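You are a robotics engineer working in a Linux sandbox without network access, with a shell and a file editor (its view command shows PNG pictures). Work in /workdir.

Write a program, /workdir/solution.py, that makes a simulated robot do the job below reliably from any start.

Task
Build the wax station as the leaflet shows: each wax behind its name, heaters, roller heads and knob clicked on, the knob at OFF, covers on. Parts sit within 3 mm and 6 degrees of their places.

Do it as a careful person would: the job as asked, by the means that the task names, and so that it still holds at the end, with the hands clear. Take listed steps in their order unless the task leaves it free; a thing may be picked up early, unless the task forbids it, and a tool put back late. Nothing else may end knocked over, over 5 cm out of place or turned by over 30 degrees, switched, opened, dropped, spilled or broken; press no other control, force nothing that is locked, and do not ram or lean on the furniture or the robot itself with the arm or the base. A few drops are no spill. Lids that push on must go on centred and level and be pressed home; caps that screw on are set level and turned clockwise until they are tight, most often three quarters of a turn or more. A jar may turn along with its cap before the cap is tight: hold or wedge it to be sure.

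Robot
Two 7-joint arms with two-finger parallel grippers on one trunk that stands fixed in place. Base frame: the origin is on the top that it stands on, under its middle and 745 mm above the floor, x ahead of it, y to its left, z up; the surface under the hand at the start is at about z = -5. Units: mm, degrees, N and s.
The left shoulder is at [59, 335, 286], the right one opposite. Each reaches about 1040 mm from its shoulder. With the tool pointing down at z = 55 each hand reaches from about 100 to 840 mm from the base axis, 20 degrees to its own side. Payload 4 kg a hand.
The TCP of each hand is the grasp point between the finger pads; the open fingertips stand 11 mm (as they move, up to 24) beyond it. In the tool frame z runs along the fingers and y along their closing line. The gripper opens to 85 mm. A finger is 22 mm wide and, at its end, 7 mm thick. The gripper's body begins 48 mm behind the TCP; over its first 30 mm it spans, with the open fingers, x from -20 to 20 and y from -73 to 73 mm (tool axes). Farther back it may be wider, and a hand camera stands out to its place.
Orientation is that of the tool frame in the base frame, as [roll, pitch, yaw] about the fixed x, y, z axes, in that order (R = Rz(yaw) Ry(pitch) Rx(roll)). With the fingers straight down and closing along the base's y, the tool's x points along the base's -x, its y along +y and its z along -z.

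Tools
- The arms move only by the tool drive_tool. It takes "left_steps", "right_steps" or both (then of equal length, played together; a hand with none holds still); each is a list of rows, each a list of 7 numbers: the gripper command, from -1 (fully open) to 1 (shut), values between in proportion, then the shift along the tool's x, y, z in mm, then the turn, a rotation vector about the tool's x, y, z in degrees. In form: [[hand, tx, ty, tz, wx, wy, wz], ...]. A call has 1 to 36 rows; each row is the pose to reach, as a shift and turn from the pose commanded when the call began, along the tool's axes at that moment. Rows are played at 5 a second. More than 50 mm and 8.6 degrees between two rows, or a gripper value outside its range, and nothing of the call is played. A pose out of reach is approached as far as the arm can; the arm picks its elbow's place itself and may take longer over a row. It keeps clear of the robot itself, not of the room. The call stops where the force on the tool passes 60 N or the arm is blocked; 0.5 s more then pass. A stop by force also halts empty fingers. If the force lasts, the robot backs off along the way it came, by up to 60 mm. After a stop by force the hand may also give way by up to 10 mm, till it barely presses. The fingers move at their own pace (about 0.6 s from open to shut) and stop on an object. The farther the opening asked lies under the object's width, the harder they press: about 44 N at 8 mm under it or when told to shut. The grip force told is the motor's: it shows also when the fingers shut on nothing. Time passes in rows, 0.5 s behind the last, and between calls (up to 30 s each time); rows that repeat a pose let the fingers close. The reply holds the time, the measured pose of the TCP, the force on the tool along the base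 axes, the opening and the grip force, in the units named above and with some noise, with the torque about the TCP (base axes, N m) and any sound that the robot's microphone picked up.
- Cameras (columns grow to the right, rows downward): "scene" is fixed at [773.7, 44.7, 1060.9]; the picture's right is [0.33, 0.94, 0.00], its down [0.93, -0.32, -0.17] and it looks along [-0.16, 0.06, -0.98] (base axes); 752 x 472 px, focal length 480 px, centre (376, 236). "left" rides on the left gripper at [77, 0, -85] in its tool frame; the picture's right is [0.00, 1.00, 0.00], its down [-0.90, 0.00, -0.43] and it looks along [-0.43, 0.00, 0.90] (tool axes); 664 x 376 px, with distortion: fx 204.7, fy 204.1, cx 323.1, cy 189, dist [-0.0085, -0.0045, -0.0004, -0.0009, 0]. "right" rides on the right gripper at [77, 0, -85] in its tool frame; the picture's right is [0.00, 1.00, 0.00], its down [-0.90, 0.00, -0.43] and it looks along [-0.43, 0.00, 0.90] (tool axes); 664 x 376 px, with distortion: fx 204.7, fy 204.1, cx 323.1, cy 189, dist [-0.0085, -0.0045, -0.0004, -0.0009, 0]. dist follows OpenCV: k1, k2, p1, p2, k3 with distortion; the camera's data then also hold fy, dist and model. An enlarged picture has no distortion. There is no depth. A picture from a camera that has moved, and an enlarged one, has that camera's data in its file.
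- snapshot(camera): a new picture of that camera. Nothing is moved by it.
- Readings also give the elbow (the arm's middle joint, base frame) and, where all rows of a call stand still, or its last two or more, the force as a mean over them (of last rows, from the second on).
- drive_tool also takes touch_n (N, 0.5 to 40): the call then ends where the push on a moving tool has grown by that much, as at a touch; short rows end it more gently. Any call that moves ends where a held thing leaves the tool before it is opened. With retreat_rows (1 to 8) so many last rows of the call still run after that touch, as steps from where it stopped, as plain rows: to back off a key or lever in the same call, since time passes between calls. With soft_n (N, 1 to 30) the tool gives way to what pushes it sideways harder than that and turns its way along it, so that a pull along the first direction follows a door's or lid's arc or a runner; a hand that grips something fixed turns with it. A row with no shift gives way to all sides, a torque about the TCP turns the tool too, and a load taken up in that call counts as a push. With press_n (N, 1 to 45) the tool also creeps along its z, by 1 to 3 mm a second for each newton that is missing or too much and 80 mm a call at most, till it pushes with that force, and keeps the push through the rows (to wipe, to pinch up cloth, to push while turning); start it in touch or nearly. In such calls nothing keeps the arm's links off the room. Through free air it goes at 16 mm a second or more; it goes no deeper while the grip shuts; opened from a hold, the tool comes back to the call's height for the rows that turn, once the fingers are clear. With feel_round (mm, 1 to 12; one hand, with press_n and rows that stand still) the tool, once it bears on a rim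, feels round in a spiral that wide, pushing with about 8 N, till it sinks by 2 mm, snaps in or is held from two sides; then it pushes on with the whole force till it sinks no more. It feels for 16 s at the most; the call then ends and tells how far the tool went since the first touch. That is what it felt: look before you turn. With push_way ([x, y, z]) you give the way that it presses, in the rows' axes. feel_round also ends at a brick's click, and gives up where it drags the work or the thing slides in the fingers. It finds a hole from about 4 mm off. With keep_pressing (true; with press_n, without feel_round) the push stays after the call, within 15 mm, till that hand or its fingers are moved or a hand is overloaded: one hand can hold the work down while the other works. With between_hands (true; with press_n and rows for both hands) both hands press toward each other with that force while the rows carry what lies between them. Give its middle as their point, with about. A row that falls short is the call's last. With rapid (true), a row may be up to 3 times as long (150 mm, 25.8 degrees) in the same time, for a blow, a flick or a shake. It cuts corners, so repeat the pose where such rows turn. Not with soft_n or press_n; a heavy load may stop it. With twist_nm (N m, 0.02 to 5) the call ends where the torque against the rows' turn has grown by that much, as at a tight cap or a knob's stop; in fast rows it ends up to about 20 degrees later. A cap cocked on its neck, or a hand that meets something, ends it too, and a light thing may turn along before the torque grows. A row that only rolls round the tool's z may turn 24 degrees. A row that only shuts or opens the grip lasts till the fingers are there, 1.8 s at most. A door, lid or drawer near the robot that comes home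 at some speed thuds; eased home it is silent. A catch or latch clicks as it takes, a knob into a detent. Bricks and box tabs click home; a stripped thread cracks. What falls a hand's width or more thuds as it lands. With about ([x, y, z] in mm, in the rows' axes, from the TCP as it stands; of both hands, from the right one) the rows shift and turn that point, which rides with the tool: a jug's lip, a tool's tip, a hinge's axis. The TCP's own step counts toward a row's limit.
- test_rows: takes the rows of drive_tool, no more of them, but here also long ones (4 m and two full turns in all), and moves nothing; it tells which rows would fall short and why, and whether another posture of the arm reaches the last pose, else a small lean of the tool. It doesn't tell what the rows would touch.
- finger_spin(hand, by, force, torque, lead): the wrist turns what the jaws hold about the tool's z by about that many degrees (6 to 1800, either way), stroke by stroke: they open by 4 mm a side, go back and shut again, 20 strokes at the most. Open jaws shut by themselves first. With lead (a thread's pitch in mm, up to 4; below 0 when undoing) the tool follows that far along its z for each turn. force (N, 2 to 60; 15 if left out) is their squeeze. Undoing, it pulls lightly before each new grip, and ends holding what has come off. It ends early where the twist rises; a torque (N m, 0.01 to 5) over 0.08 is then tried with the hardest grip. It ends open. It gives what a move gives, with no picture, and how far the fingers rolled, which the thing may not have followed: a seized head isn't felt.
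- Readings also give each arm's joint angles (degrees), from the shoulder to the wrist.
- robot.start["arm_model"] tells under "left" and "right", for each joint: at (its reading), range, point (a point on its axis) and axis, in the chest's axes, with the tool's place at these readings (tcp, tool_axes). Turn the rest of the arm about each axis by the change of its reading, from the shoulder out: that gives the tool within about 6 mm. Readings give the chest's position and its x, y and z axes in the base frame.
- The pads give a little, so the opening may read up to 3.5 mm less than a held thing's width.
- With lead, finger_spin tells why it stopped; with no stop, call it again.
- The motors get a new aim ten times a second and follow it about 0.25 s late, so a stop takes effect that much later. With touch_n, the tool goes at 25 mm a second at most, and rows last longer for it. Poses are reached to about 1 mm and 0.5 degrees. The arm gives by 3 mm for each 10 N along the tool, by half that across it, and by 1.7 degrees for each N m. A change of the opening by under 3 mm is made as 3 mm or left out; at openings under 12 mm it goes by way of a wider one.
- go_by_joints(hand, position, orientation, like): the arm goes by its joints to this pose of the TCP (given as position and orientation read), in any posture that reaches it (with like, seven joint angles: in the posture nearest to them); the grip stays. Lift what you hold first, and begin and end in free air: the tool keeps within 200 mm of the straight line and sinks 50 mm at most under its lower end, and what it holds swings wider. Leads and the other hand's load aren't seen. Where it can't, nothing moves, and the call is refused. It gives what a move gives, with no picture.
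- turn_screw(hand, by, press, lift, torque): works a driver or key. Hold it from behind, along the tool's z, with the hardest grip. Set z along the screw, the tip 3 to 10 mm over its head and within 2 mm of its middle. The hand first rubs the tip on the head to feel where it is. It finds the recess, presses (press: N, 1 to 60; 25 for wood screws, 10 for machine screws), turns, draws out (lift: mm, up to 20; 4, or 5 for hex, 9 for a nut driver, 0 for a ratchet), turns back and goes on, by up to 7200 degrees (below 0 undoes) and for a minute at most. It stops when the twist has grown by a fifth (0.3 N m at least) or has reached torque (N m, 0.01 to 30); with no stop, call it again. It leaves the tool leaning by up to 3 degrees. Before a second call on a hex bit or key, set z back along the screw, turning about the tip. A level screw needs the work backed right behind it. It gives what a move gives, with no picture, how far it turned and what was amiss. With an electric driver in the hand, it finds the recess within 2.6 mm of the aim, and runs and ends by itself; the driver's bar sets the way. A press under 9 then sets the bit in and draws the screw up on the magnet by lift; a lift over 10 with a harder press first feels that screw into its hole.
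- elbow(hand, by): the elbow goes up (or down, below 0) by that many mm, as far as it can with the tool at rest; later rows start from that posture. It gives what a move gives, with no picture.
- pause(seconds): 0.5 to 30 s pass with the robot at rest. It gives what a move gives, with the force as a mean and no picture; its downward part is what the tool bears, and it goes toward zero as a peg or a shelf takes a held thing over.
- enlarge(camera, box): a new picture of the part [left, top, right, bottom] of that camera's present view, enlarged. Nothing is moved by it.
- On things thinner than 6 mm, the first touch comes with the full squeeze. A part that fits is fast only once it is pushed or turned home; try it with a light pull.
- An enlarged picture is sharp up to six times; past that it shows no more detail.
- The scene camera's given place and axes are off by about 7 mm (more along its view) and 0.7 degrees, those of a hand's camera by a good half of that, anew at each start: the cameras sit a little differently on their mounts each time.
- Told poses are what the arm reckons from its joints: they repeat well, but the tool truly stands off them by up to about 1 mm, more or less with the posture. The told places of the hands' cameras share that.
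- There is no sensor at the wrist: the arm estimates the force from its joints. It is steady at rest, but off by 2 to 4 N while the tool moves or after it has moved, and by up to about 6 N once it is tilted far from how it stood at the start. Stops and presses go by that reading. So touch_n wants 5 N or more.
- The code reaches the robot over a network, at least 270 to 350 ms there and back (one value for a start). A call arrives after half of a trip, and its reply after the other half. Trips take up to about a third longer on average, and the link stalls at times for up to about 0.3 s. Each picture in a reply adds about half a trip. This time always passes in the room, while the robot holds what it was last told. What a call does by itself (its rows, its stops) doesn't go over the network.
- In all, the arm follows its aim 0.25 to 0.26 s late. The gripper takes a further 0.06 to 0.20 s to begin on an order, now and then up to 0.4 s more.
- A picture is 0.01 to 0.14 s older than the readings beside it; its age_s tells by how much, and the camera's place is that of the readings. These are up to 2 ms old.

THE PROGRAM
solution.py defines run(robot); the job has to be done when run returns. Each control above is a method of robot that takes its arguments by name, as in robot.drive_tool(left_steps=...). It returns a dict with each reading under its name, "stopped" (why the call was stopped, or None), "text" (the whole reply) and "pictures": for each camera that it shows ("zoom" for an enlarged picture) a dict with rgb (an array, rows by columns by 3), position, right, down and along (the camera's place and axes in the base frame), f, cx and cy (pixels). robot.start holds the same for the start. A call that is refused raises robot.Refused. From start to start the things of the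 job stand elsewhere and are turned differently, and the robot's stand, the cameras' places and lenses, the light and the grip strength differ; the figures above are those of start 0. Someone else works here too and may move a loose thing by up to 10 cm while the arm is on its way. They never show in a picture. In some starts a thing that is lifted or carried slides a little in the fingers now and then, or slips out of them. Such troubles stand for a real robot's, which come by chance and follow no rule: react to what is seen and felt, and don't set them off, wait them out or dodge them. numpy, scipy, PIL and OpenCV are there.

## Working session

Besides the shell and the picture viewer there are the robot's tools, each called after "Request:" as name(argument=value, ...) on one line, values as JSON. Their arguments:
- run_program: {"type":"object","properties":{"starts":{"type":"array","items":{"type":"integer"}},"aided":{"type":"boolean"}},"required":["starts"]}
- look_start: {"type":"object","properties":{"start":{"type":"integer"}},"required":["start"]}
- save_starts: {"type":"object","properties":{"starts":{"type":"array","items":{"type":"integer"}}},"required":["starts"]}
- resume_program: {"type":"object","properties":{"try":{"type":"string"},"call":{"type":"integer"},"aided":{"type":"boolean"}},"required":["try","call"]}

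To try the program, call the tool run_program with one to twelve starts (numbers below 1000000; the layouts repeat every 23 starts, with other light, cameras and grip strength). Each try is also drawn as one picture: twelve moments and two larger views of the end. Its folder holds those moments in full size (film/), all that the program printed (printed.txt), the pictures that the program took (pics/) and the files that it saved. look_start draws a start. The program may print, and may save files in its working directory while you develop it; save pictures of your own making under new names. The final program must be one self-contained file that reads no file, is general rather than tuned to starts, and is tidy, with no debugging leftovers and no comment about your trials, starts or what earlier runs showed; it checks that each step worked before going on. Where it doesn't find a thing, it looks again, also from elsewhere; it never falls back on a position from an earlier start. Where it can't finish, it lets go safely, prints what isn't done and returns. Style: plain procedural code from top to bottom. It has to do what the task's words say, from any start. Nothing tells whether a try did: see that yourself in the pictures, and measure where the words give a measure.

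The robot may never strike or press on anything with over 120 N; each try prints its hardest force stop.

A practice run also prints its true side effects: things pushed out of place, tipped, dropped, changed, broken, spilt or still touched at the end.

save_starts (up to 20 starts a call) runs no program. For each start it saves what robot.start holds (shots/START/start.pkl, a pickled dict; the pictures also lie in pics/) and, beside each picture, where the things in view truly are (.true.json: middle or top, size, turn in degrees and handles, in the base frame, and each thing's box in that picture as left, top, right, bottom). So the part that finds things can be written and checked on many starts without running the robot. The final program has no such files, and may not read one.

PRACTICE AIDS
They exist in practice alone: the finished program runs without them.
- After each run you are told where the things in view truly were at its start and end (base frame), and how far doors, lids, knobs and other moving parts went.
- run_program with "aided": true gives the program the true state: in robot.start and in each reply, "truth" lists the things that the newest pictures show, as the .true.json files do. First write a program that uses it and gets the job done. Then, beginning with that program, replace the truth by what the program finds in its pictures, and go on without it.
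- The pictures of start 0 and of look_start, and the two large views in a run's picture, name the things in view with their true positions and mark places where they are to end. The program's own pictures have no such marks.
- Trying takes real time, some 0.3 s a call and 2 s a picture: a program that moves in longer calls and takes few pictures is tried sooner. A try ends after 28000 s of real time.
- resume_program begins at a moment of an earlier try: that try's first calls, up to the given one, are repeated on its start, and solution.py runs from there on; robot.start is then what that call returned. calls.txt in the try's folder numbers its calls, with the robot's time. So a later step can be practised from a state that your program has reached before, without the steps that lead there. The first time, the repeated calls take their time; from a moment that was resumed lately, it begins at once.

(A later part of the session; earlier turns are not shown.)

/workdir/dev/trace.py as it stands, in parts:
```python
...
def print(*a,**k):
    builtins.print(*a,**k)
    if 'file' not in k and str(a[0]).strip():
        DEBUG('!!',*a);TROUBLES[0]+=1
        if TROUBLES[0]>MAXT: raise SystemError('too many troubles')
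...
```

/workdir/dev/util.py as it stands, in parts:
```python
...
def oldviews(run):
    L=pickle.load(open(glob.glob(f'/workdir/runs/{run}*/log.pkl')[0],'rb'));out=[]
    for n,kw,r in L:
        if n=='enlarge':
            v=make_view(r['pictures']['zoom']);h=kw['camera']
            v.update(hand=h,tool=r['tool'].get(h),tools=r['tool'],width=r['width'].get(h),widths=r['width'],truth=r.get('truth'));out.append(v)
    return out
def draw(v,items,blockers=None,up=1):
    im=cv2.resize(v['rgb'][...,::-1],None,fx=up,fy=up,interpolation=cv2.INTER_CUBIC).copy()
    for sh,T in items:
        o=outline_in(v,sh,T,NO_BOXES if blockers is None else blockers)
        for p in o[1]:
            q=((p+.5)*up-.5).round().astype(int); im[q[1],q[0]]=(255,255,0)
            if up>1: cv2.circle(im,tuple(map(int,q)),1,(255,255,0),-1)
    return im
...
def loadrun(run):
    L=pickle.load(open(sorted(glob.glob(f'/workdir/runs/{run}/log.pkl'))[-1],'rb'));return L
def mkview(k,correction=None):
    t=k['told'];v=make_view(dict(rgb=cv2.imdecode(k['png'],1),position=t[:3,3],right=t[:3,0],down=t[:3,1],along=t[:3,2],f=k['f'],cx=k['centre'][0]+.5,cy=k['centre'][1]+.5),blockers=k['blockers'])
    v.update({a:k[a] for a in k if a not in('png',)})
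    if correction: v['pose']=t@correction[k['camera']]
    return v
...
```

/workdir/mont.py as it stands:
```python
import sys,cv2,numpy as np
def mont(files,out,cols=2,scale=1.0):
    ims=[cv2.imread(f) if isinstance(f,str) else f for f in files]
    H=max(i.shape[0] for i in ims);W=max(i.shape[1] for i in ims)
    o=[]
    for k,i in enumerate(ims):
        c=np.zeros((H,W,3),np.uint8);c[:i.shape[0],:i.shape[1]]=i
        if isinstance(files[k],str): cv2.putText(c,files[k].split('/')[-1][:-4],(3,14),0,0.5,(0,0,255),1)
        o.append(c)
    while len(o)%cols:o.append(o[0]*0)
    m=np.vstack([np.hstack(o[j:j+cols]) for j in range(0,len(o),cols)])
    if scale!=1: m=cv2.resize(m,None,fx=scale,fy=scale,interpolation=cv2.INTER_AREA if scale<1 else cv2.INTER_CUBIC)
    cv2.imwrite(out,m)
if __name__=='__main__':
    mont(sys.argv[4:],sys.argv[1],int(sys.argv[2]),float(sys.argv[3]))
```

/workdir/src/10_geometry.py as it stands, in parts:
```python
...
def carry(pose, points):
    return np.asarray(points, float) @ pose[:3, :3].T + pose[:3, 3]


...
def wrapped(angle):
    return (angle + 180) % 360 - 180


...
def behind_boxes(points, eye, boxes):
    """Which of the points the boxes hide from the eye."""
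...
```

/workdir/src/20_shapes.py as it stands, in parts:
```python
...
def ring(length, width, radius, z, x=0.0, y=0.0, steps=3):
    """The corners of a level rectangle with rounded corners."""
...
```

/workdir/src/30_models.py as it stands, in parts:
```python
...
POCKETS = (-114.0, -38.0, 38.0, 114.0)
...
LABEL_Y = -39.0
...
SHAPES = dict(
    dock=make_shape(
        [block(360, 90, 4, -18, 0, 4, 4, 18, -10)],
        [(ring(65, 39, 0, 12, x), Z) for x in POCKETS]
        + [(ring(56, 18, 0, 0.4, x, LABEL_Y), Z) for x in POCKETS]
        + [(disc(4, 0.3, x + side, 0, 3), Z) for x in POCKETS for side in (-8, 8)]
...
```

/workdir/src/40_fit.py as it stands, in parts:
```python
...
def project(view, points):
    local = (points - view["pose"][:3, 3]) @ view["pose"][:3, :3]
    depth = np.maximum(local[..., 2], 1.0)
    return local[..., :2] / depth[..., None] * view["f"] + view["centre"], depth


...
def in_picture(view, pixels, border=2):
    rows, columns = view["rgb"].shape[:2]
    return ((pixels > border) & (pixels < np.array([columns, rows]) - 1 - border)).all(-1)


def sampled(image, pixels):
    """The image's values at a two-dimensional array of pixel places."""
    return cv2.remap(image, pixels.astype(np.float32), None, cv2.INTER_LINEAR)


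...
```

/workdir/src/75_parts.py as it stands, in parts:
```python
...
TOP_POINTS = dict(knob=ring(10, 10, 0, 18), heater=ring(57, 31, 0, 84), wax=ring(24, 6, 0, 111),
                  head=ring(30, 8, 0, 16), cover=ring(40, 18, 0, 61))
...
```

Request:
run_program(starts=[8,10,12,15,43,3])

```text
start 8: the program ran to its end; ended at 1085 s after 555 calls; force stops 0; side effects: none; picture: runs/021_start8/film.png
truly, at the start (base frame, mm): honey wax cartridge middle [313.0, 265.0, 11.0], turned -110.0 degrees; roller cover middle [612.0, 158.0, 38.0], turned 84.0 degrees; rose wax cartridge middle [500.0, 248.0, 63.0], turned -9.0 degrees; roller cover middle [622.0, 249.0, 38.0], turned 84.0 degrees; aloe wax cartridge middle [332.0, 306.0, 55.0], turned 143.0 degrees; roller cover middle [547.0, 165.0, 38.0], turned 84.0 degrees; azure wax cartridge middle [511.0, 390.0, 13.0], turned 1.0 degrees; roller cover middle [558.0, 257.0, 38.0], turned 84.0 degrees; cartridge heater middle [422.0, -314.0, 49.0], turned 84.0 degrees; roller head middle [556.0, -329.0, 18.0], turned 84.0 degrees; cartridge heater middle [412.0, -405.0, 49.0], turned 84.0 degrees; roller head middle [546.0, -420.0, 18.0], turned 84.0 degrees; cartridge heater middle [348.0, -305.0, 49.0], turned 84.0 degrees; roller head middle [492.0, -322.0, 18.0], turned 84.0 degrees; cartridge heater middle [337.0, -397.0, 49.0], turned 84.0 degrees; roller head middle [481.0, -413.0, 18.0], turned 84.0 degrees
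truly, at the end (base frame, mm): honey wax cartridge middle [465.0, -204.0, 95.0], turned -97.0 degrees; roller cover middle [491.0, 22.0, 143.0], turned -97.0 degrees; rose wax cartridge middle [474.0, -130.0, 95.0], turned -96.0 degrees; roller cover middle [483.0, -53.0, 143.0], turned -97.0 degrees; aloe wax cartridge middle [482.0, -53.0, 95.0], turned 83.0 degrees; roller cover middle [474.0, -130.0, 143.0], turned -96.0 degrees; azure wax cartridge middle [492.0, 22.0, 95.0], turned -97.0 degrees; roller cover middle [465.0, -205.0, 143.0], turned -97.0 degrees; cartridge heater middle [491.0, 22.0, 69.0], turned 83.0 degrees; roller head middle [482.0, -53.0, 155.0], turned 83.0 degrees; cartridge heater middle [483.0, -53.0, 69.0], turned 84.0 degrees; roller head middle [492.0, 22.0, 155.0], turned 83.0 degrees; cartridge heater middle [474.0, -129.0, 69.0], turned 84.0 degrees; roller head middle [474.0, -130.0, 155.0], turned 83.0 degrees; cartridge heater middle [465.0, -204.0, 69.0], turned 83.0 degrees; roller head middle [465.0, -204.0, 155.0], turned 83.0 degrees
The wax station is built.

start 10: the program ran to its end; ended at 3046 s after 1491 calls; force stops 0; side effects: none; picture: runs/021_start10/film.png
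truly, at the start (base frame, mm): honey wax cartridge middle [285.0, 265.0, 5.0], turned -85.0 degrees; roller cover middle [586.0, 286.0, 32.0], turned 95.0 degrees; rose wax cartridge middle [442.0, 484.0, 49.0], turned -51.0 degrees; roller cover middle [578.0, 378.0, 32.0], turned 95.0 degrees; aloe wax cartridge middle [342.0, 373.0, 57.0], turned 179.0 degrees; roller cover middle [521.0, 281.0, 32.0], turned 95.0 degrees; azure wax cartridge middle [293.0, 181.0, 5.0], turned -85.0 degrees; roller cover middle [514.0, 372.0, 32.0], turned 95.0 degrees; cartridge heater middle [493.0, -213.0, 43.0], turned 95.0 degrees; roller head middle [632.0, -193.0, 12.0], turned -95.0 degrees; cartridge heater middle [501.0, -305.0, 43.0], turned 95.0 degrees; roller head middle [645.0, -305.0, 12.0], turned 60.0 degrees; cartridge heater middle [418.0, -220.0, 43.0], turned 95.0 degrees; roller head middle [563.0, -208.0, 12.0], turned 95.0 degrees; cartridge heater middle [426.0, -311.0, 43.0], turned 95.0 degrees; roller head middle [571.0, -299.0, 12.0], turned 95.0 degrees
truly, at the end (base frame, mm): honey wax cartridge middle [514.0, -97.0, 90.0], turned 95.0 degrees; roller cover middle [496.0, 129.0, 137.0], turned 95.0 degrees; rose wax cartridge middle [508.0, -23.0, 90.0], turned -85.0 degrees; roller cover middle [501.0, 53.0, 137.0], turned 95.0 degrees; aloe wax cartridge middle [502.0, 53.0, 90.0], turned 95.0 degrees; roller cover middle [508.0, -23.0, 137.0], turned 95.0 degrees; azure wax cartridge middle [495.0, 129.0, 90.0], turned 95.0 degrees; roller cover middle [514.0, -98.0, 137.0], turned 95.0 degrees; cartridge heater middle [501.0, 54.0, 64.0], turned 95.0 degrees; roller head middle [509.0, -23.0, 150.0], turned -85.0 degrees; cartridge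 heater middle [495.0, 129.0, 64.0], turned 95.0 degrees; roller head middle [514.0, -97.0, 150.0], turned -85.0 degrees; cartridge heater middle [508.0, -22.0, 64.0], turned 95.0 degrees; roller head middle [502.0, 53.0, 150.0], turned 95.0 degrees; cartridge heater middle [514.0, -98.0, 64.0], turned 95.0 degrees; roller head middle [495.0, 129.0, 150.0], turned 95.0 degrees
Trying again, as something was moved.
Trying again, as the cover is not on its seat.
Trying again, as the cover is not on its seat.
Trying again, as the cover is not on its seat.
Trying again, as the cover is not on its seat.
Trying again, as the cover is not on its seat.
Trying again, as the cover is not on its seat.
Trying again, as the cover is not on its seat.
Trying again, as the cover is not on its seat.
Trying again, as the cover is not on its seat.
Trying again, as the cover is not on its seat.
CRASH

start 12: the program ran to its end; ended at 1154 s after 570 calls; force stops 0; side effects: none; picture: runs/021_start12/film.png
truly, at the start (base frame, mm): honey wax cartridge middle [211.0, 14.0, 53.0], turned -152.0 degrees; roller cover middle [497.0, 134.0, 35.0], turned 128.0 degrees; rose wax cartridge middle [310.0, 159.0, 61.0], turned 13.0 degrees; roller cover middle [448.0, 198.0, 35.0], turned 24.0 degrees; aloe wax cartridge middle [303.0, 41.0, 61.0], turned -138.0 degrees; roller cover middle [445.0, 94.0, 35.0], turned 128.0 degrees; azure wax cartridge middle [295.0, -117.0, 53.0], turned 75.0 degrees; roller cover middle [389.0, 166.0, 35.0], turned 128.0 degrees; cartridge heater middle [693.0, -334.0, 47.0], turned 128.0 degrees; roller head middle [800.0, -251.0, 16.0], turned 128.0 degrees; cartridge heater middle [750.0, -407.0, 47.0], turned 128.0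 degrees; roller head middle [856.0, -323.0, 16.0], turned 128.0 degrees; cartridge heater middle [634.0, -381.0, 47.0], turned 128.0 degrees; roller head middle [748.0, -291.0, 16.0], turned 128.0 degrees; cartridge heater middle [681.0, -473.0, 23.0], turned 148.0 degrees; roller head middle [805.0, -363.0, 16.0], turned 128.0 degrees
truly, at the end (base frame, mm): honey wax cartridge middle [649.0, -227.0, 93.0], turned -52.0 degrees; roller cover middle [602.0, -166.0, 141.0], turned -52.0 degrees; rose wax cartridge middle [602.0, -167.0, 93.0], turned 128.0 degrees; roller cover middle [554.0, -109.0, 141.0], turned 128.0 degrees; aloe wax cartridge middle [555.0, -108.0, 93.0], turned -52.0 degrees; roller cover middle [649.0, -226.0, 141.0], turned -52.0 degrees; azure wax cartridge middle [507.0, -48.0, 93.0], turned 128.0 degrees; roller cover middle [507.0, -48.0, 141.0], turned 129.0 degrees; cartridge heater middle [554.0, -107.0, 67.0], turned 128.0 degrees; roller head middle [602.0, -167.0, 153.0], turned 127.0 degrees; cartridge heater middle [601.0, -167.0, 67.0], turned 128.0 degrees; roller head middle [649.0, -227.0, 153.0], turned 127.0 degrees; cartridge heater middle [507.0, -47.0, 67.0], turned 128.0 degrees; roller head middle [507.0, -48.0, 153.0], turned -51.0 degrees; cartridge heater middle [648.0, -227.0, 67.0], turned 128.0 degrees; roller head middle [555.0, -108.0, 153.0], turned -52.0 degrees
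Trying again, as the knob is not where it was.
Trying again, as something was moved.
The wax station is built.

start 15: the program ran to its end; ended at 1001 s after 502 calls; force stops 0; side effects: none; picture: runs/021_start15/film.png
truly, at the start (base frame, mm): honey wax cartridge middle [357.0, 321.0, 61.0], turned -63.0 degrees; roller cover middle [579.0, 264.0, 36.0], turned 87.0 degrees; rose wax cartridge middle [644.0, 275.0, 53.0], turned -34.0 degrees; roller cover middle [584.0, 356.0, 36.0], turned 87.0 degrees; aloe wax cartridge middle [270.0, 353.0, 53.0], turned 115.0 degrees; roller cover middle [514.0, 267.0, 36.0], turned 87.0 degrees; azure wax cartridge middle [501.0, 411.0, 61.0], turned -3.0 degrees; roller cover middle [525.0, 344.0, 36.0], turned -60.0 degrees; cartridge heater middle [419.0, -218.0, 47.0], turned 87.0 degrees; roller head middle [552.0, -215.0, 16.0], turned 14.0 degrees; cartridge heater middle [414.0, -310.0, 47.0], turned 87.0 degrees; roller head middle [549.0, -317.0, 16.0], turned 87.0 degrees; cartridge heater middle [344.0, -214.0, 47.0], turned 87.0 degrees; roller head middle [489.0, -222.0, 16.0], turned 87.0 degrees; cartridge heater middle [339.0, -306.0, 47.0], turned 87.0 degrees; roller head middle [484.0, -314.0, 16.0], turned 87.0 degrees
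truly, at the end (base frame, mm): honey wax cartridge middle [456.0, -107.0, 94.0], turned -93.0 degrees; roller cover middle [460.0, -32.0, 141.0], turned -93.0 degrees; rose wax cartridge middle [460.0, -31.0, 94.0], turned -93.0 degrees; roller cover middle [468.0, 121.0, 141.0], turned 87.0 degrees; aloe wax cartridge middle [464.0, 46.0, 94.0], turned 87.0 degrees; roller cover middle [455.0, -107.0, 141.0], turned -93.0 degrees; azure wax cartridge middle [468.0, 122.0, 94.0], turned -93.0 degrees; roller cover middle [464.0, 45.0, 141.0], turned 87.0 degrees; cartridge heater middle [467.0, 121.0, 68.0], turned 87.0 degrees; roller head middle [464.0, 45.0, 154.0], turned 87.0 degrees; cartridge heater middle [463.0, 45.0, 68.0], turned 87.0 degrees; roller head middle [468.0, 122.0, 154.0], turned 87.0 degrees; cartridge heater middle [459.0, -31.0, 68.0], turned 87.0 degrees; roller head middle [460.0, -31.0, 154.0], turned 87.0 degrees; cartridge heater middle [455.0, -107.0, 68.0], turned 87.0 degrees; roller head middle [456.0, -107.0, 154.0], turned 87.0 degrees
Trying again, as the knob is not where it was.
The wax station is built.

start 43: the program ran to its end; ended at 957 s after 493 calls; force stops 0; side effects: none; picture: runs/021_start43/film.png
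truly, at the start (base frame, mm): honey wax cartridge middle [415.0, 14.0, 62.0], turned -5.0 degrees; roller cover middle [650.0, 40.0, 36.0], turned 94.0 degrees; rose wax cartridge middle [519.0, 114.0, 62.0], turned 109.0 degrees; roller cover middle [645.0, 132.0, 36.0], turned 94.0 degrees; aloe wax cartridge middle [430.0, 91.0, 62.0], turned 111.0 degrees; roller cover middle [575.0, 20.0, 36.0], turned -28.0 degrees; azure wax cartridge middle [663.0, 248.0, 54.0], turned -15.0 degrees; roller cover middle [580.0, 128.0, 36.0], turned 94.0 degrees; cartridge heater middle [546.0, -457.0, 48.0], turned 94.0 degrees; roller head middle [681.0, -449.0, 17.0], turned 94.0 degrees; cartridge heater middle [552.0, -549.0, 48.0], turned 94.0 degrees; roller head middle [687.0, -541.0, 17.0], turned 94.0 degrees; cartridge heater middle [481.0, -442.0, 24.0], turned 92.0 degrees; roller head middle [616.0, -453.0, 17.0], turned 94.0 degrees; cartridge heater middle [477.0, -554.0, 48.0], turned 94.0 degrees; roller head middle [622.0, -545.0, 17.0], turned 94.0 degrees
truly, at the end (base frame, mm): honey wax cartridge middle [571.0, -343.0, 94.0], turned -86.0 degrees; roller cover middle [561.0, -190.0, 141.0], turned 93.0 degrees; rose wax cartridge middle [566.0, -267.0, 94.0], turned 93.0 degrees; roller cover middle [556.0, -116.0, 141.0], turned -86.0 degrees; aloe wax cartridge middle [560.0, -190.0, 94.0], turned 93.0 degrees; roller cover middle [570.0, -344.0, 141.0], turned -87.0 degrees; azure wax cartridge middle [557.0, -115.0, 94.0], turned 94.0 degrees; roller cover middle [565.0, -266.0, 141.0], turned 93.0 degrees; cartridge heater middle [561.0, -191.0, 68.0], turned 94.0 degrees; roller head middle [566.0, -267.0, 154.0], turned 94.0 degrees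; cartridge heater middle [565.0, -267.0, 68.0], turned 94.0 degrees; roller head middle [571.0, -343.0, 154.0], turned 94.0 degrees; cartridge heater middle [570.0, -342.0, 68.0], turned 94.0 degrees; roller head middle [557.0, -115.0, 154.0], turned 94.0 degrees; cartridge heater middle [556.0, -115.0, 68.0], turned 94.0 degrees; roller head middle [560.0, -190.0, 154.0], turned 93.0 degrees
The wax station is built.

start 3: the program ran to its end; ended at 892 s after 460 calls; force stops 0; side effects: none; picture: runs/021_start3/film.png
truly, at the start (base frame, mm): honey wax cartridge middle [232.0, 108.0, 62.0], turned 171.0 degrees; roller cover middle [497.0, 163.0, 36.0], turned -95.0 degrees; rose wax cartridge middle [566.0, 124.0, 62.0], turned 163.0 degrees; roller cover middle [430.0, 246.0, 36.0], turned 129.0 degrees; aloe wax cartridge middle [237.0, 19.0, 54.0], turned -136.0 degrees; roller cover middle [437.0, 133.0, 36.0], turned 129.0 degrees; azure wax cartridge middle [304.0, -68.0, 54.0], turned 41.0 degrees; roller cover middle [379.0, 205.0, 36.0], turned 129.0 degrees; cartridge heater middle [688.0, -293.0, 48.0], turned 129.0 degrees; roller head middle [793.0, -209.0, 17.0], turned 129.0 degrees; cartridge heater middle [746.0, -365.0, 48.0], turned 129.0 degrees; roller head middle [851.0, -281.0, 17.0], turned 129.0 degrees; cartridge heater middle [629.0, -340.0, 48.0], turned 129.0 degrees; roller head middle [743.0, -249.0, 17.0], turned 129.0 degrees; cartridge heater middle [687.0, -412.0, 48.0], turned 129.0 degrees; roller head middle [800.0, -321.0, 17.0], turned 129.0 degrees
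truly, at the end (base frame, mm): honey wax cartridge middle [642.0, -187.0, 94.0], turned 129.0 degrees; roller cover middle [594.0, -127.0, 141.0], turned -51.0 degrees; rose wax cartridge middle [595.0, -126.0, 94.0], turned -51.0 degrees; roller cover middle [500.0, -9.0, 141.0], turned 128.0 degrees; aloe wax cartridge middle [548.0, -67.0, 94.0], turned -51.0 degrees; roller cover middle [547.0, -67.0, 141.0], turned 129.0 degrees; azure wax cartridge middle [500.0, -8.0, 94.0], turned 128.0 degrees; roller cover middle [642.0, -186.0, 141.0], turned 128.0 degrees; cartridge heater middle [547.0, -67.0, 68.0], turned 129.0 degrees; roller head middle [595.0, -126.0, 154.0], turned -51.0 degrees; cartridge heater middle [642.0, -186.0, 68.0], turned 129.0 degrees; roller head middle [642.0, -186.0, 155.0], turned 129.0 degrees; cartridge heater middle [499.0, -8.0, 68.0], turned 129.0 degrees; roller head middle [500.0, -8.0, 154.0], turned 129.0 degrees; cartridge heater middle [594.0, -127.0, 68.0], turned 129.0 degrees; roller head middle [548.0, -68.0, 154.0], turned -52.0 degrees
The wax station is built.
```

```bash
cd /workdir; python3 dev/an.py 021 | awk '/^==/{n=0} {if(n++<42)print}'
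```

```text
== 021_start10 
c100 v26 t195 roller head 0 [245.8 261.0 2.8] 148.43 0.71 0.57
c998 v304 t2117 neighbour roller head 0.32 [0.4 2.0 -0.0]
c998 v304 t2117 !! something was moved.
c1012 v309 t2140 roller head 0 [248.8 262.3 1.8] 163.92 0.62 0.49
c1012 v309 t2140 honey wax 1 [285.7 265.3 4.5] 89.92 1.09 0.89
c1068 v325 t2255 roller head 0 [563.3 -207.1 12.1] 0.19 0.97 0.77
c1097 v335 t2315 slid aloe wax [-0.2 0.0 -0.0 0.0 0.0 0.1] [6.7 5.8 5.6 4.3 4.3 3.5]
c1105 v337 t2330 PLAN move honey wax right 61.14 [70, 70] 19 [-69.3 69.3 69.3] [211.7 99.6 -7.3 69.3 69.2 69.2]
c1126 v342 t2374 PLAN move honey wax left 124.06 [70, 70] 19 [-35.2 35.2 84.9] [93.2 99.9 -19.6 0.0 0.0 -120.1]
c1159 v351 t2446 slid honey wax [0.1 0.0 -6.4 0.1 -0.0 0.0] [4.6 6.6 6.4 4.7 4.7 3.6]
c1161 v352 t2449 slid honey wax [0.0 0.1 -7.0 0.1 -0.1 -0.1] [4.9 7.2 7.0 5.6 4.8 4.0]
c1166 v353 t2460 PLAN move azure wax right 58.97 [70, 70] 19 [-69.3 69.3 69.3] [136.5 99.6 -7.4 69.3 69.2 69.2]
c1187 v358 t2504 PLAN move azure wax left 128.28 [70, 70] 19 [-35.2 35.2 84.9] [68.0 99.7 -19.7 0.0 0.0 -120.1]
c1243 v373 t2620 slid roller head [1.0 0.1 -0.4 -0.0 -0.0 0.1] [6.6 5.7 5.5 4.2 4.2 3.8]
c1245 v374 t2623 slid roller head [1.0 0.0 -0.4 -0.0 0.0 -0.1] [6.0 5.4 5.1 3.7 3.6 3.6]
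c1371 v407 t2845 sits cover [-0.3 -0.4 0.0 0.0 -0.0 -0.7] 0.58 0.75
c1389 v413 t2874 sits cover [-0.2 -1.1 -0.2 0.0 0.1 0.0] 0.73 0.5
c1389 v413 t2874 !! the cover is not on its seat.
c1400 v419 t2892 sits cover [1.1 -1.0 0.0 -0.0 0.1 -0.5] 0.83 0.25
c1400 v419 t2892 !! the cover is not on its seat.
c1411 v425 t2911 sits cover [1.1 -1.0 -0.0 -0.1 0.1 -0.6] 0.85 0.5
c1411 v425 t2911 !! the cover is not on its seat.
c1422 v431 t2929 sits cover [0.9 -0.9 0.1 -0.1 0.0 -0.5] 0.81 0.5
c1422 v431 t2929 !! the cover is not on its seat.
c1433 v437 t2948 sits cover [0.5 -0.8 0.2 -0.1 -0.1 -0.5] 0.91 0.5
c1433 v437 t2948 !! the cover is not on its seat.
c1444 v443 t2966 sits cover [1.1 -1.0 -0.0 -0.1 0.1 -0.6] 0.85 0.5
c1444 v443 t2966 !! the cover is not on its seat.
c1455 v449 t2984 sits cover [1.0 -0.9 0.0 -0.1 0.1 -0.6] 0.84 0.5
c1455 v449 t2984 !! the cover is not on its seat.
c1466 v455 t3003 sits cover [0.5 -0.9 0.2 -0.1 -0.1 -0.4] 0.92 0.5
c1466 v455 t3003 !! the cover is not on its seat.
c1478 v461 t3023 sits cover [1.1 -0.9 -0.0 -0.1 0.1 -0.6] 0.83 0.5
c1478 v461 t3023 !! the cover is not on its seat.
c1491 v467 t3045 sits cover [1.1 -0.9 -0.0 -0.1 0.1 -0.6] 0.84 0.5
c1491 v467 t3045 !! the cover is not on its seat.
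Traceback (most recent call last):
  File "solution.py", line 1897, in fill
    secure(job, begun[0])
    ~~~~~~^^^^^^^^^^^^^^^
  File "solution.py", line 1719, in secure
== 021_start12 
c108 v27 t249 check knob [0.1 0.2 -0.1 -0.0 0.0 -3.5] 0.88
c110 v28 t252 check knob [-0.0 -0.0 -0.1 0.0 -0.0 0.4] 0.01
c110 v28 t252 !! the knob is not where it was.
c121 v33 t271 knob 0 [554.4 17.5 14.4] 0.09 1.01 0.77
c121 v33 t271 PLAN move knob left 30.85 [50, 50] 14 [0.0 0.0 90.0] [217.8 99.8 -20.1 -0.0 0.0 -0.0]
c141 v39 t315 neighbour cover 0.4 [0.2 -0.2 0.1]
c141 v39 t315 !! something was moved.
c151 v44 t332 cover 0 [496.1 134.4 34.7] 0.09 0.96 0.74
c239 v64 t489 PLAN move heater right 74.61 [73.0, 84] 30 [-69.3 69.3 69.3] [-348.9 100.7 -1.1 69.3 69.3 69.3]
c255 v69 t519 PLAN move heater right 115.14 [84, 84] 30 [-35.2 35.2 84.9] [-306.4 100.7 -20.3 -0.0 -0.0 -120.0]
c311 v84 t638 touch [0.3 0.2 8.2 0.0 -0.0 0.0]
c312 v84 t641 felt [-0.4 -0.2 0.5 0.2 -0.1 0.8]
c400 v108 t823 slid roller head [-0.2 -0.0 0.0 0.0 -0.0 -0.0] [7.7 7.0 6.7 5.3 5.4 5.4]
c408 v108 t837 PLAN fit roller head aloe right 59.84 [43, 43] 16 [0.0 15.0 0.0]
c422 v112 t868 slid roller head [-0.1 0.0 -0.1 0.0 0.0 -0.1] [6.9 6.3 6.0 4.5 4.5 4.5]
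c424 v113 t871 slid roller head [-0.1 -0.0 -0.0 0.0 0.0 -0.2] [6.6 5.8 5.5 3.6 4.2 4.4]
c432 v113 t885 PLAN fit roller head rose right 66.5 [43, 43] 16 [0.0 15.0 0.0]
c453 v118 t924 PLAN fit roller head honey right 103.35 [43, 43] 14 [0.0 30.0 0.0]
c534 v140 t1084 touch [0.2 0.2 -1.7 -0.2 -0.1 0.2]
c568 v151 t1148 dock [0.1 -0.6 -2.5 0.0 -0.0 -0.1] 0.92
c570 v151 t1154 !! The wax station is built.
== 021_start15 
c107 v28 t234 check knob [-0.0 -0.0 -0.0 0.0 0.0 0.9] 0.01
c107 v28 t234 !! the knob is not where it was.
c117 v33 t250 knob 0 [558.9 58.8 14.7] 0.09 1.03 0.79
c121 v34 t259 check knob [0.1 0.3 -0.2 0.0 0.0 3.3] 0.81
c312 v81 t631 touch [0.2 0.2 27.5 0.1 0.1 -0.2]
c313 v81 t636 felt [1.5 -0.0 0.0 0.2 -0.1 -0.2]
c502 v130 t1000 !! The wax station is built.
== 021_start3 
c303 v80 t595 PLAN fit roller head aloe right 59.68 [43, 43] 16 [0.0 15.0 0.0]
c315 v84 t620 slid roller head [-0.1 0.2 -0.0 0.0 0.0 -0.1] [5.8 5.0 4.6 2.9 2.8 2.8]
c317 v85 t622 slid roller head [-0.1 0.1 -0.1 0.0 0.0 0.1] [5.9 5.2 4.9 3.6 3.6 3.4]
c324 v85 t634 PLAN fit roller head rose right 69.92 [43, 43] 16 [0.0 15.0 0.0]
c338 v89 t665 slid roller head [-0.0 -0.0 -0.2 0.0 0.0 -0.0] [6.0 5.4 5.2 4.0 3.8 3.4]
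c340 v90 t668 slid roller head [0.0 -0.0 -0.1 0.0 0.0 0.0] [5.9 5.0 4.9 3.6 3.4 3.6]
c347 v90 t680 PLAN fit roller head honey right 106.47 [43, 43] 14 [0.0 30.0 0.0]
c360 v94 t705 slid roller head [-0.2 -0.1 0.2 -0.0 0.0 -0.0] [6.1 6.0 5.1 3.9 4.0 4.5]
c362 v95 t708 slid roller head [-0.1 -0.0 0.1 -0.0 -0.0 -0.0] [5.9 5.6 4.7 3.3 4.5 3.5]
c448 v119 t865 sits cover [-1.7 -0.0 -0.2 0.0 0.2 -0.2] 0.94 1.0
c449 v120 t865 sits cover [-1.9 -0.0 -0.2 0.0 0.2 -0.0] 0.94 1.0
c460 v123 t892 !! The wax station is built.
== 021_start43 
c81 v26 t163 roller head 0 [686.7 -540.7 16.1] 0.29 0.85 0.61
c81 v26 t163 PLAN move knob right 28.47 [50, 50] 14 [0.0 0.0 90.0] [143.0 100.0 -20.0 -0.0 -0.0 -0.0]
c195 v51 t380 PLAN move heater right 116.86 [84, 84] 30 [-46.7 46.7 80.9] [-331.8 50.4 -19.7 -0.0 -0.0 -120.0]
c304 v84 t594 touch [0.0 -0.2 43.4 0.0 0.1 0.1]
c305 v84 t600 felt [0.9 0.3 0.2 -0.2 -0.0 -0.1]
c413 v110 t799 touch [0.4 0.5 -1.7 -0.1 -0.2 0.2]
c418 v111 t805 sits cover [-1.7 0.5 -0.1 -0.0 -0.0 0.7] 0.74 1.0
c452 v122 t872 touch [-0.2 -0.3 -2.4 0.1 0.2 -0.2]
c488 v131 t946 sits cover [0.8 -1.6 -0.1 -0.0 0.1 -1.1] 0.77 1.0
c493 v133 t957 !! The wax station is built.
== 021_start8 
c162 v46 t341 slid knob [-0.1 -0.0 -0.0 0.0 0.0 -0.6] [7.4 6.6 6.3 5.0 5.0 5.1]
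c297 v79 t575 PLAN fit azure wax azure left 170.04 [70, 64] 28 [-23.5 -23.5 -87.8]
c306 v82 t591 hold azure wax [-0.8 0.0 -8.8 0.3 0.2 0.1] [4.5 7.6 7.3 6.0 6.0 6.0]
c310 v83 t602 dock [-0.5 -0.4 0.5 -0.0 -0.0 0.0] 0.64
c312 v84 t604 dock [-0.2 -0.0 0.2 -0.0 -0.0 -0.0] 0.67
c313 v84 t608 touch [0.3 -0.4 24.2 -0.1 0.1 -0.1]
c314 v84 t613 felt [-0.0 -1.3 0.1 -0.7 -0.2 0.1]
c319 v85 t619 dock [0.2 0.1 0.1 -0.0 -0.0 -0.1] 0.65
c319 v85 t619 PLAN move honey wax right 61.08 [70, 70] 19 [-69.3 69.3 69.3] [261.6 101.6 -7.0 69.2 69.4 69.4]
c339 v90 t662 PLAN move honey wax left 121.93 [70, 70] 19 [-35.2 35.2 84.9] [318.2 51.7 -19.3 0.0 -0.0 90.1]
c391 v105 t772 slid roller head [0.1 -0.0 0.0 -0.0 0.0 -0.0] [6.6 5.8 5.5 4.2 4.0 4.0]
c393 v106 t775 slid roller head [0.1 -0.0 0.0 -0.0 -0.0 0.0] [6.6 5.8 5.5 4.2 4.2 4.2]
c555 v149 t1085 !! The wax station is built.
```

```bash
cd /workdir && cut -c1-120 runs/021_start10/debug.txt | sed -n '1,75p'
```

```text
c40 v9 t84 r98 ['honey', 'rose', 'aloe', 'azure'] [504.0 15.4 19.9] [-0.2 -0.1 94.9]
c100 v26 t195 r226 honey wax 0 [288.0 246.1 48.4] 0.19 0.25 0.12
c100 v26 t195 r226 honey wax 0 [281.3 234.8 44.7] 0.19 0.24 0.11
c100 v26 t195 r226 honey wax 0 [271.4 270.8 48.5] 0.19 0.28 0.14
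c100 v26 t195 r227 rose wax 0 [442.8 483.6 49.5] 0.19 0.96 0.82
c100 v26 t195 r228 aloe wax 0 [342.3 372.6 56.8] 0.19 0.94 0.75
c100 v26 t195 r228 azure wax 0 [286.2 174.9 51.6] 0.19 0.32 0.17
c100 v26 t195 r228 azure wax 0 [272.2 182.5 47.6] 0.19 0.26 0.13
c100 v26 t195 r228 azure wax 0 [287.9 174.3 49.1] 0.19 0.27 0.13
c100 v26 t195 r229 heater 0 [418.5 -219.5 42.7] 0.19 1.05 0.9
c100 v26 t195 r230 heater 0 [426.3 -311.1 42.7] 0.19 0.93 0.67
c100 v26 t195 r230 heater 0 [501.0 -304.8 42.7] 0.19 1.04 0.87
c100 v26 t195 r230 heater 0 [493.3 -213.3 42.8] 0.19 1.13 0.95
c100 v26 t195 r231 cover 0 [513.8 372.2 31.6] 0.19 0.94 0.77
c100 v26 t195 r231 cover 0 [521.5 280.6 31.3] 0.19 0.96 0.79
c100 v26 t195 r231 cover 0 [578.4 377.8 32.0] 0.19 1.09 0.87
c100 v26 t195 r231 cover 0 [586.2 286.2 31.5] 0.19 1.06 0.88
c100 v26 t195 r232 roller head 0 [570.8 -298.8 12.0] 0.19 0.96 0.76
c100 v26 t195 r233 roller head 0 [632.1 -192.4 12.4] 0.19 0.9 0.69
c100 v26 t195 r233 roller head 0 [645.6 -304.7 11.9] 0.19 0.93 0.72
c100 v26 t195 r233 roller head 0 [561.2 -207.2 12.0] 0.19 0.63 0.42
c100 v26 t195 r234 roller head 0 [258.6 181.4 8.1] 162.02 0.63 0.45
c100 v26 t195 r234 roller head 0 [245.8 261.0 2.8] 148.43 0.71 0.57
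c100 v26 t195 r235 knob 0 [602.1 77.9 11.2] 0.19 0.97 0.76
c100 v26 t195 r236 honey wax 1 [286.2 265.0 4.4] 90.13 0.0 0.0
c100 v26 t195 r236 honey wax 1 [285.4 265.8 6.8] 84.83 0.0 0.0
c100 v26 t195 r236 honey wax 1 [287.0 266.7 8.0] 95.76 0.0 0.0
c100 v26 t195 r236 honey wax 1 [263.4 263.1 4.2] 89.13 0.0 0.0
c100 v26 t195 r236 honey wax 1 [286.5 258.5 11.6] 88.99 0.0 0.0
c100 v26 t195 r236 honey wax 1 [321.0 236.2 6.6] 86.14 0.3 0.17
c100 v26 t195 r239 azure wax 1 [293.2 180.9 4.5] 89.83 0.92 0.74
c157 v42 t318 r367 honey wax 0 [281.8 249.1 45.6] 0.19 0.0 0.0
c157 v42 t318 r368 honey wax 0 [297.6 262.8 46.0] 0.19 0.2 0.09
c157 v42 t318 r368 honey wax 0 [294.7 273.5 47.5] 176.62 0.33 0.22
c157 v42 t318 r369 honey wax 1 [286.2 265.0 4.4] 90.14 0.0 0.0
c157 v42 t318 r369 honey wax 1 [286.2 265.0 4.4] 90.19 0.0 0.0
c157 v42 t318 r369 honey wax 1 [285.4 265.7 6.4] 85.35 0.0 0.0
c157 v42 t318 r369 honey wax 1 [263.5 263.0 4.3] 89.02 0.0 0.0
c157 v42 t318 r369 honey wax 1 [269.8 261.3 11.4] 78.49 0.0 0.0
c157 v42 t318 r369 honey wax 1 [315.6 292.9 2.6] 90.21 0.42 0.3
c213 v62 t426 r490 honey wax 0 [291.6 223.9 45.0] 0.19 0.25 0.12
c213 v62 t426 r490 honey wax 0 [279.9 263.9 46.5] 0.19 0.23 0.1
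c213 v62 t426 r492 honey wax 1 [285.9 265.2 4.5] 90.04 0.0 0.0
c213 v62 t426 r492 honey wax 1 [288.1 264.2 8.3] 98.71 0.0 0.0
c213 v62 t426 r492 honey wax 1 [285.1 261.6 13.4] 78.56 0.0 0.0
c213 v62 t426 r492 honey wax 1 [263.0 263.3 3.9] 87.91 0.0 0.0
c213 v62 t426 r492 honey wax 1 [296.2 262.8 12.9] 104.19 0.0 0.0
c213 v62 t426 r493 honey wax 1 [308.2 291.8 2.3] 87.22 0.41 0.29
c213 v62 t426 r493 honey wax 0 [282.8 261.1 46.2] 0.19 0.23 0.1
c213 v62 t426 r493 honey wax 0 [285.1 253.4 43.7] 0.19 0.21 0.09
c213 v62 t426 r493 honey wax 0 [247.0 248.2 49.8] 0.19 0.0 0.0
c213 v62 t426 r495 honey wax 1 [285.9 265.2 4.5] 90.04 0.0 0.0
c213 v62 t426 r495 honey wax 1 [288.1 264.2 8.3] 98.71 0.0 0.0
c213 v62 t426 r495 honey wax 1 [547.0 -61.1 20.1] 90.07 0.0 0.0
c213 v62 t426 r495 honey wax 1 [285.1 261.6 13.4] 78.56 0.0 0.0
c213 v62 t426 r495 honey wax 1 [550.6 -79.3 23.6] 92.08 0.0 0.0
c213 v62 t426 r495 honey wax 1 [555.3 -52.9 23.3] 88.04 0.0 0.0
c213 v62 t426 r512 honey wax 2 [285.9 265.2 4.5] 90.04 0.0 0.0
c213 v62 t426 r512 honey wax 2 [545.5 -54.2 26.7] 85.89 0.0 0.0
c213 v62 t426 r512 honey wax 2 [553.0 -77.8 41.9] 113.85 0.0 0.0
c213 v62 t426 r512 honey wax 2 [549.6 -75.8 26.6] 90.42 0.0 0.0
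c213 v62 t426 r512 honey wax 2 [289.5 258.5 24.0] 64.31 0.0 0.0
c213 v62 t426 r512 honey wax 2 [551.9 -58.7 42.2] 111.45 0.0 0.0
c213 v62 t426 r512 honey wax 2 [270.2 256.0 71.5] 20.51 0.29 0.17
c213 v62 t426 r512 honey wax 2 [288.2 268.8 14.1] 89.81 0.0 0.0
c213 v62 t426 r512 honey wax 2 [291.5 259.7 22.2] 109.79 0.0 0.0
c213 v62 t426 r512 PLAN fit knob off left 26.08 [50, 50] 14 [0.0 0.0 0.0]
c216 v63 t460 r542 check knob [-0.0 -0.3 -0.3 0.0 0.0 2.8] 0.87
c218 v64 t462 r545 check knob [-0.1 0.0 -0.4 0.0 0.0 -2.9] 0.79
c221 v65 t466 r552 hold knob [-0.0 -0.4 -0.1 0.0 0.0 0.0] [6.6 5.8 5.4 4.2 4.3 4.4]
c226 v66 t480 r575 dock [-0.1 0.1 0.2 0.0 -0.0 0.0] 0.99
c228 v67 t482 r579 dock [0.0 -0.2 0.1 0.0 0.0 -0.0] 0.99
c229 v67 t485 r583 touch [-0.0 -0.1 1.0 0.2 0.1 0.0]
c230 v67 t486 r588 pressed 22 0.74 0
c290 v83 t599 r704 honey wax 0 [286.9 246.2 48.3] 0.19 0.22 0.1
```

```bash
cd /workdir && cat > /tmp/a.py <<'EOF'
exec(open('/workdir/dev/util.py').read())
ims=[]
for run,n in (('021_start15',28),('021_start12',28),('021_start10',413),('021_start12',39)):
    L=loadrun(run);k=L['views'][n];v=mkview(k);J=pickle.loads(k['state'])
    items=[(SHAPES[p['kind']],p['pose']) for p in J['parts'] if p['state'] in('loose','set') and p['kind'] in('knob','cover')]
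    ims.append(cv2.resize(draw(v,items if n!=413 else []),(664,376)))
cv2.imwrite('pics/b.png',np.vstack([np.hstack(ims[:2]),np.hstack(ims[2:])]))
EOF
python3 /tmp/a.py
```

```text
(no output)
```

View /workdir/pics/b.png

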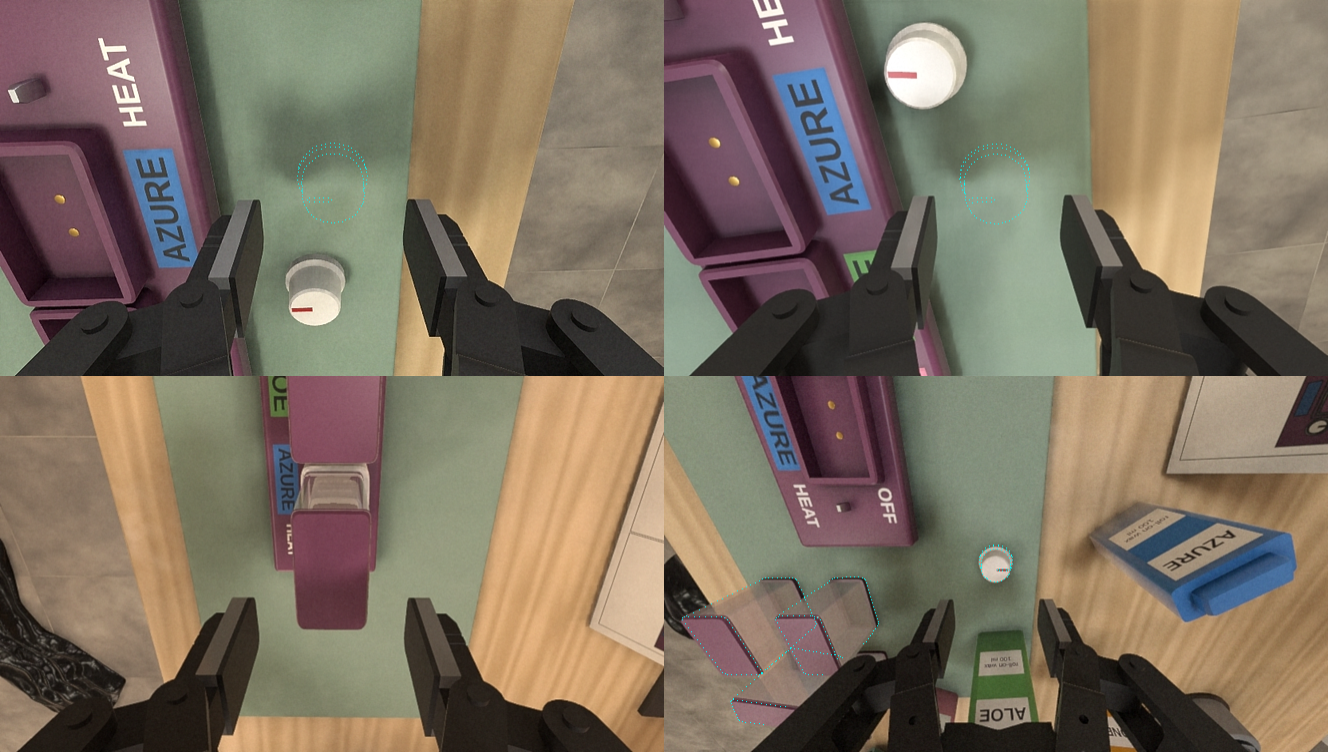

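```bash
cd /workdir && cat > /tmp/a.py <<'EOF'
exec(open('/workdir/dev/util.py').read())
def hsv(c): return cv2.cvtColor(np.float32(c/255)[None,None],cv2.COLOR_RGB2HSV)[0,0]
def col(v,P):
    px,_=project(v,P);ok=in_picture(v,px)&~behind_boxes(P,v['pose'][:3,3],v['blockers'])
    return sampled(v['rgb'],px[ok][None])[0].astype(float) if ok.any() else np.zeros((0,3))
for d in sorted(glob.glob('runs/015*')+glob.glob('runs/017*')+glob.glob('runs/021*')):
    L=pickle.load(open(d+'/log.pkl','rb'));J=L['job'];D=pickle.loads(L['views'][20]['state'])['dock']['pose']
    for cam in('left','right','scene'):
        V=[mkview(k,J['correction']) for k in L['views'][:11] if k['camera']==cam]
        if not V: continue
        m=lambda P:np.median(np.vstack([col(v,carry(D,P)) for v in V]),0)
        dock=m(np.array([(x,y,0) for x in range(-150,150,10) for y in(-52,31)]))
        mat=m(np.array([(x,y,-20) for x in range(-150,150,10) for y in(-90,-75,60,80)]))
        lab=[m(ring(50,13,0,.4,x,LABEL_Y)) for x in POCKETS]
        tops=[]
        for k in L['views'][-30:]:
            if k['camera']==cam:
                v=mkview(k)
                for p in pickle.loads(k['state'])['parts']:
                    if p['kind']=='cover' and p['state']=='set': tops.append(col(v,carry(p['pose'],TOP_POINTS['cover'])))
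        T=np.vstack(tops) if tops else np.zeros((0,3))
        H=np.array([hsv(t) for t in T]).reshape(-1,3);H[:,0]=320+wrapped(H[:,0]-320)
        print(d[5:].replace('start',''),cam[0],'mat',(mat/mat[1])[[0,2]],int(mat[1]),'dock',(dock/dock[1])[[0,2]],'h%d'%hsv(dock)[0],'lab',[int(hsv(l)[0]) for l in lab],'top',np.percentile(H[:,0],[10,50,90]).astype(int) if len(T) else '')
EOF
python3 /tmp/a.py
```

```text
015_17 l mat [0.87 0.88] 156 dock [1.46 1.23] h330 lab [38, 344, 107, 212] top [325 327 330]
015_17 r mat [0.85 0.9 ] 164 dock [1.41 1.23] h326 lab [38, 341, 110, 211] top [320 323 325]
015_17 s mat [0.88 0.91] 153 dock [1.35 1.21] h323 lab [36, 341, 107, 212] top 
015_22 l mat [0.88 0.88] 152 dock [1.48 1.23] h331 lab [38, 345, 104, 211] top [326 329 340]
015_22 r mat [0.85 0.85] 156 dock [1.39 1.16] h334 lab [38, 349, 106, 209] top [330 332 338]
015_22 s mat [0.88 0.88] 161 dock [1.39 1.19] h331 lab [37, 347, 105, 211] top 
015_6 l mat [0.9  0.85] 171 dock [1.49 1.18] h338 lab [37, 350, 101, 209] top [334 335 337]
015_6 r mat [0.88 0.88] 184 dock [1.44 1.21] h330 lab [40, 344, 105, 212] top [328 330 333]
015_6 s mat [0.89 0.87] 172 dock [1.48 1.22] h332 lab [37, 347, 101, 211] top 
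017_20 l mat [0.9  0.87] 157 dock [1.49 1.2 ] h335 lab [38, 348, 100, 210] top 
017_20 r mat [0.9  0.89] 180 dock [1.49 1.24] h330 lab [38, 340, 104, 212] top 
017_20 s mat [0.86 0.9 ] 177 dock [1.4  1.25] h323 lab [39, 339, 109, 212] top 
017_21 l mat [0.87 0.88] 182 dock [1.44 1.21] h331 lab [40, 343, 105, 211] top 
017_21 r mat [0.9  0.86] 159 dock [1.53 1.19] h338 lab [38, 348, 101, 210] top 
017_21 s mat [0.89 0.87] 189 dock [1.53 1.22] h334 lab [39, 347, 101, 210] top 
017_7 l mat [0.92 0.88] 166 dock [1.54 1.21] h336 lab [37, 345, 98, 212] top 
017_7 r mat [0.88 0.88] 175 dock [1.49 1.22] h332 lab [41, 344, 104, 210] top [328 330 332]
017_7 s mat [0.89 0.89] 192 dock [1.37 1.17] h332 lab [40, 342, 105, 212] top 
017_9 l mat [0.93 0.84] 179 dock [1.54 1.18] h339 lab [37, 350, 96, 211] top [337 338 343]
017_9 r mat [0.85 0.89] 165 dock [1.39 1.23] h325 lab [40, 341, 109, 212] top [323 324 327]
017_9 s mat [0.88 0.91] 168 dock [1.46 1.26] h325 lab [37, 340, 107, 213] top 
021_10 l mat [0.96 0.81] 153 dock [1.63 1.15] h345 lab [33, 354, 91, 214] top [343 347 356]
021_10 r mat [0.9  0.84] 139 dock [1.5  1.17] h339 lab [35, 350, 100, 213] top 
021_10 s mat [0.89 0.84] 149 dock [1.49 1.18] h337 lab [35, 350, 100, 211] top [336 338 340]
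021_12 l mat [0.94 0.87] 144 dock [1.51 1.17] h340 lab [35, 351, 95, 212] top [332 335 339]
021_12 r mat [0.89 0.88] 169 dock [1.48 1.22] h332 lab [37, 345, 103, 212] top [328 330 338]
021_12 s mat [0.88 0.84] 169 dock [1.45 1.17] h337 lab [38, 352, 103, 208] top 
021_15 l mat [0.89 0.84] 152 dock [1.53 1.19] h338 lab [36, 352, 100, 210] top [333 336 339]
021_15 r mat [0.93 0.85] 137 dock [1.57 1.2 ] h338 lab [35, 349, 98, 212] top [335 336 339]
021_15 s mat [0.92 0.85] 154 dock [1.62 1.22] h338 lab [35, 351, 98, 211] top 
021_3 l mat [0.93 0.86] 153 dock [1.57 1.22] h337 lab [36, 350, 97, 212] top [327 337 340]
021_3 r mat [0.92 0.87] 153 dock [1.58 1.26] h333 lab [35, 348, 101, 213] top [329 332 336]
021_3 s mat [0.92 0.86] 159 dock [1.5  1.19] h337 lab [36, 351, 96, 212] top 
021_43 l mat [0.91 0.86] 159 dock [1.53 1.2 ] h337 lab [38, 349, 98, 211] top [330 335 338]
021_43 r mat [0.92 0.84] 165 dock [1.54 1.18] h340 lab [37, 351, 96, 212] top [335 337 341]
021_43 s mat [0.91 0.83] 172 dock [1.61 1.21] h339 lab [38, 354, 98, 208] top 
021_8 l mat [0.85 0.91] 165 dock [1.43 1.29] h320 lab [42, 336, 111, 213] top [318 320 322]
021_8 r mat [0.9 0.9] 163 dock [1.49 1.25] h329 lab [36, 341, 105, 212] top [324 326 330]
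021_8 s mat [0.9  0.88] 196 dock [1.41 1.19] h332 lab [41, 342, 103, 211] top 
```

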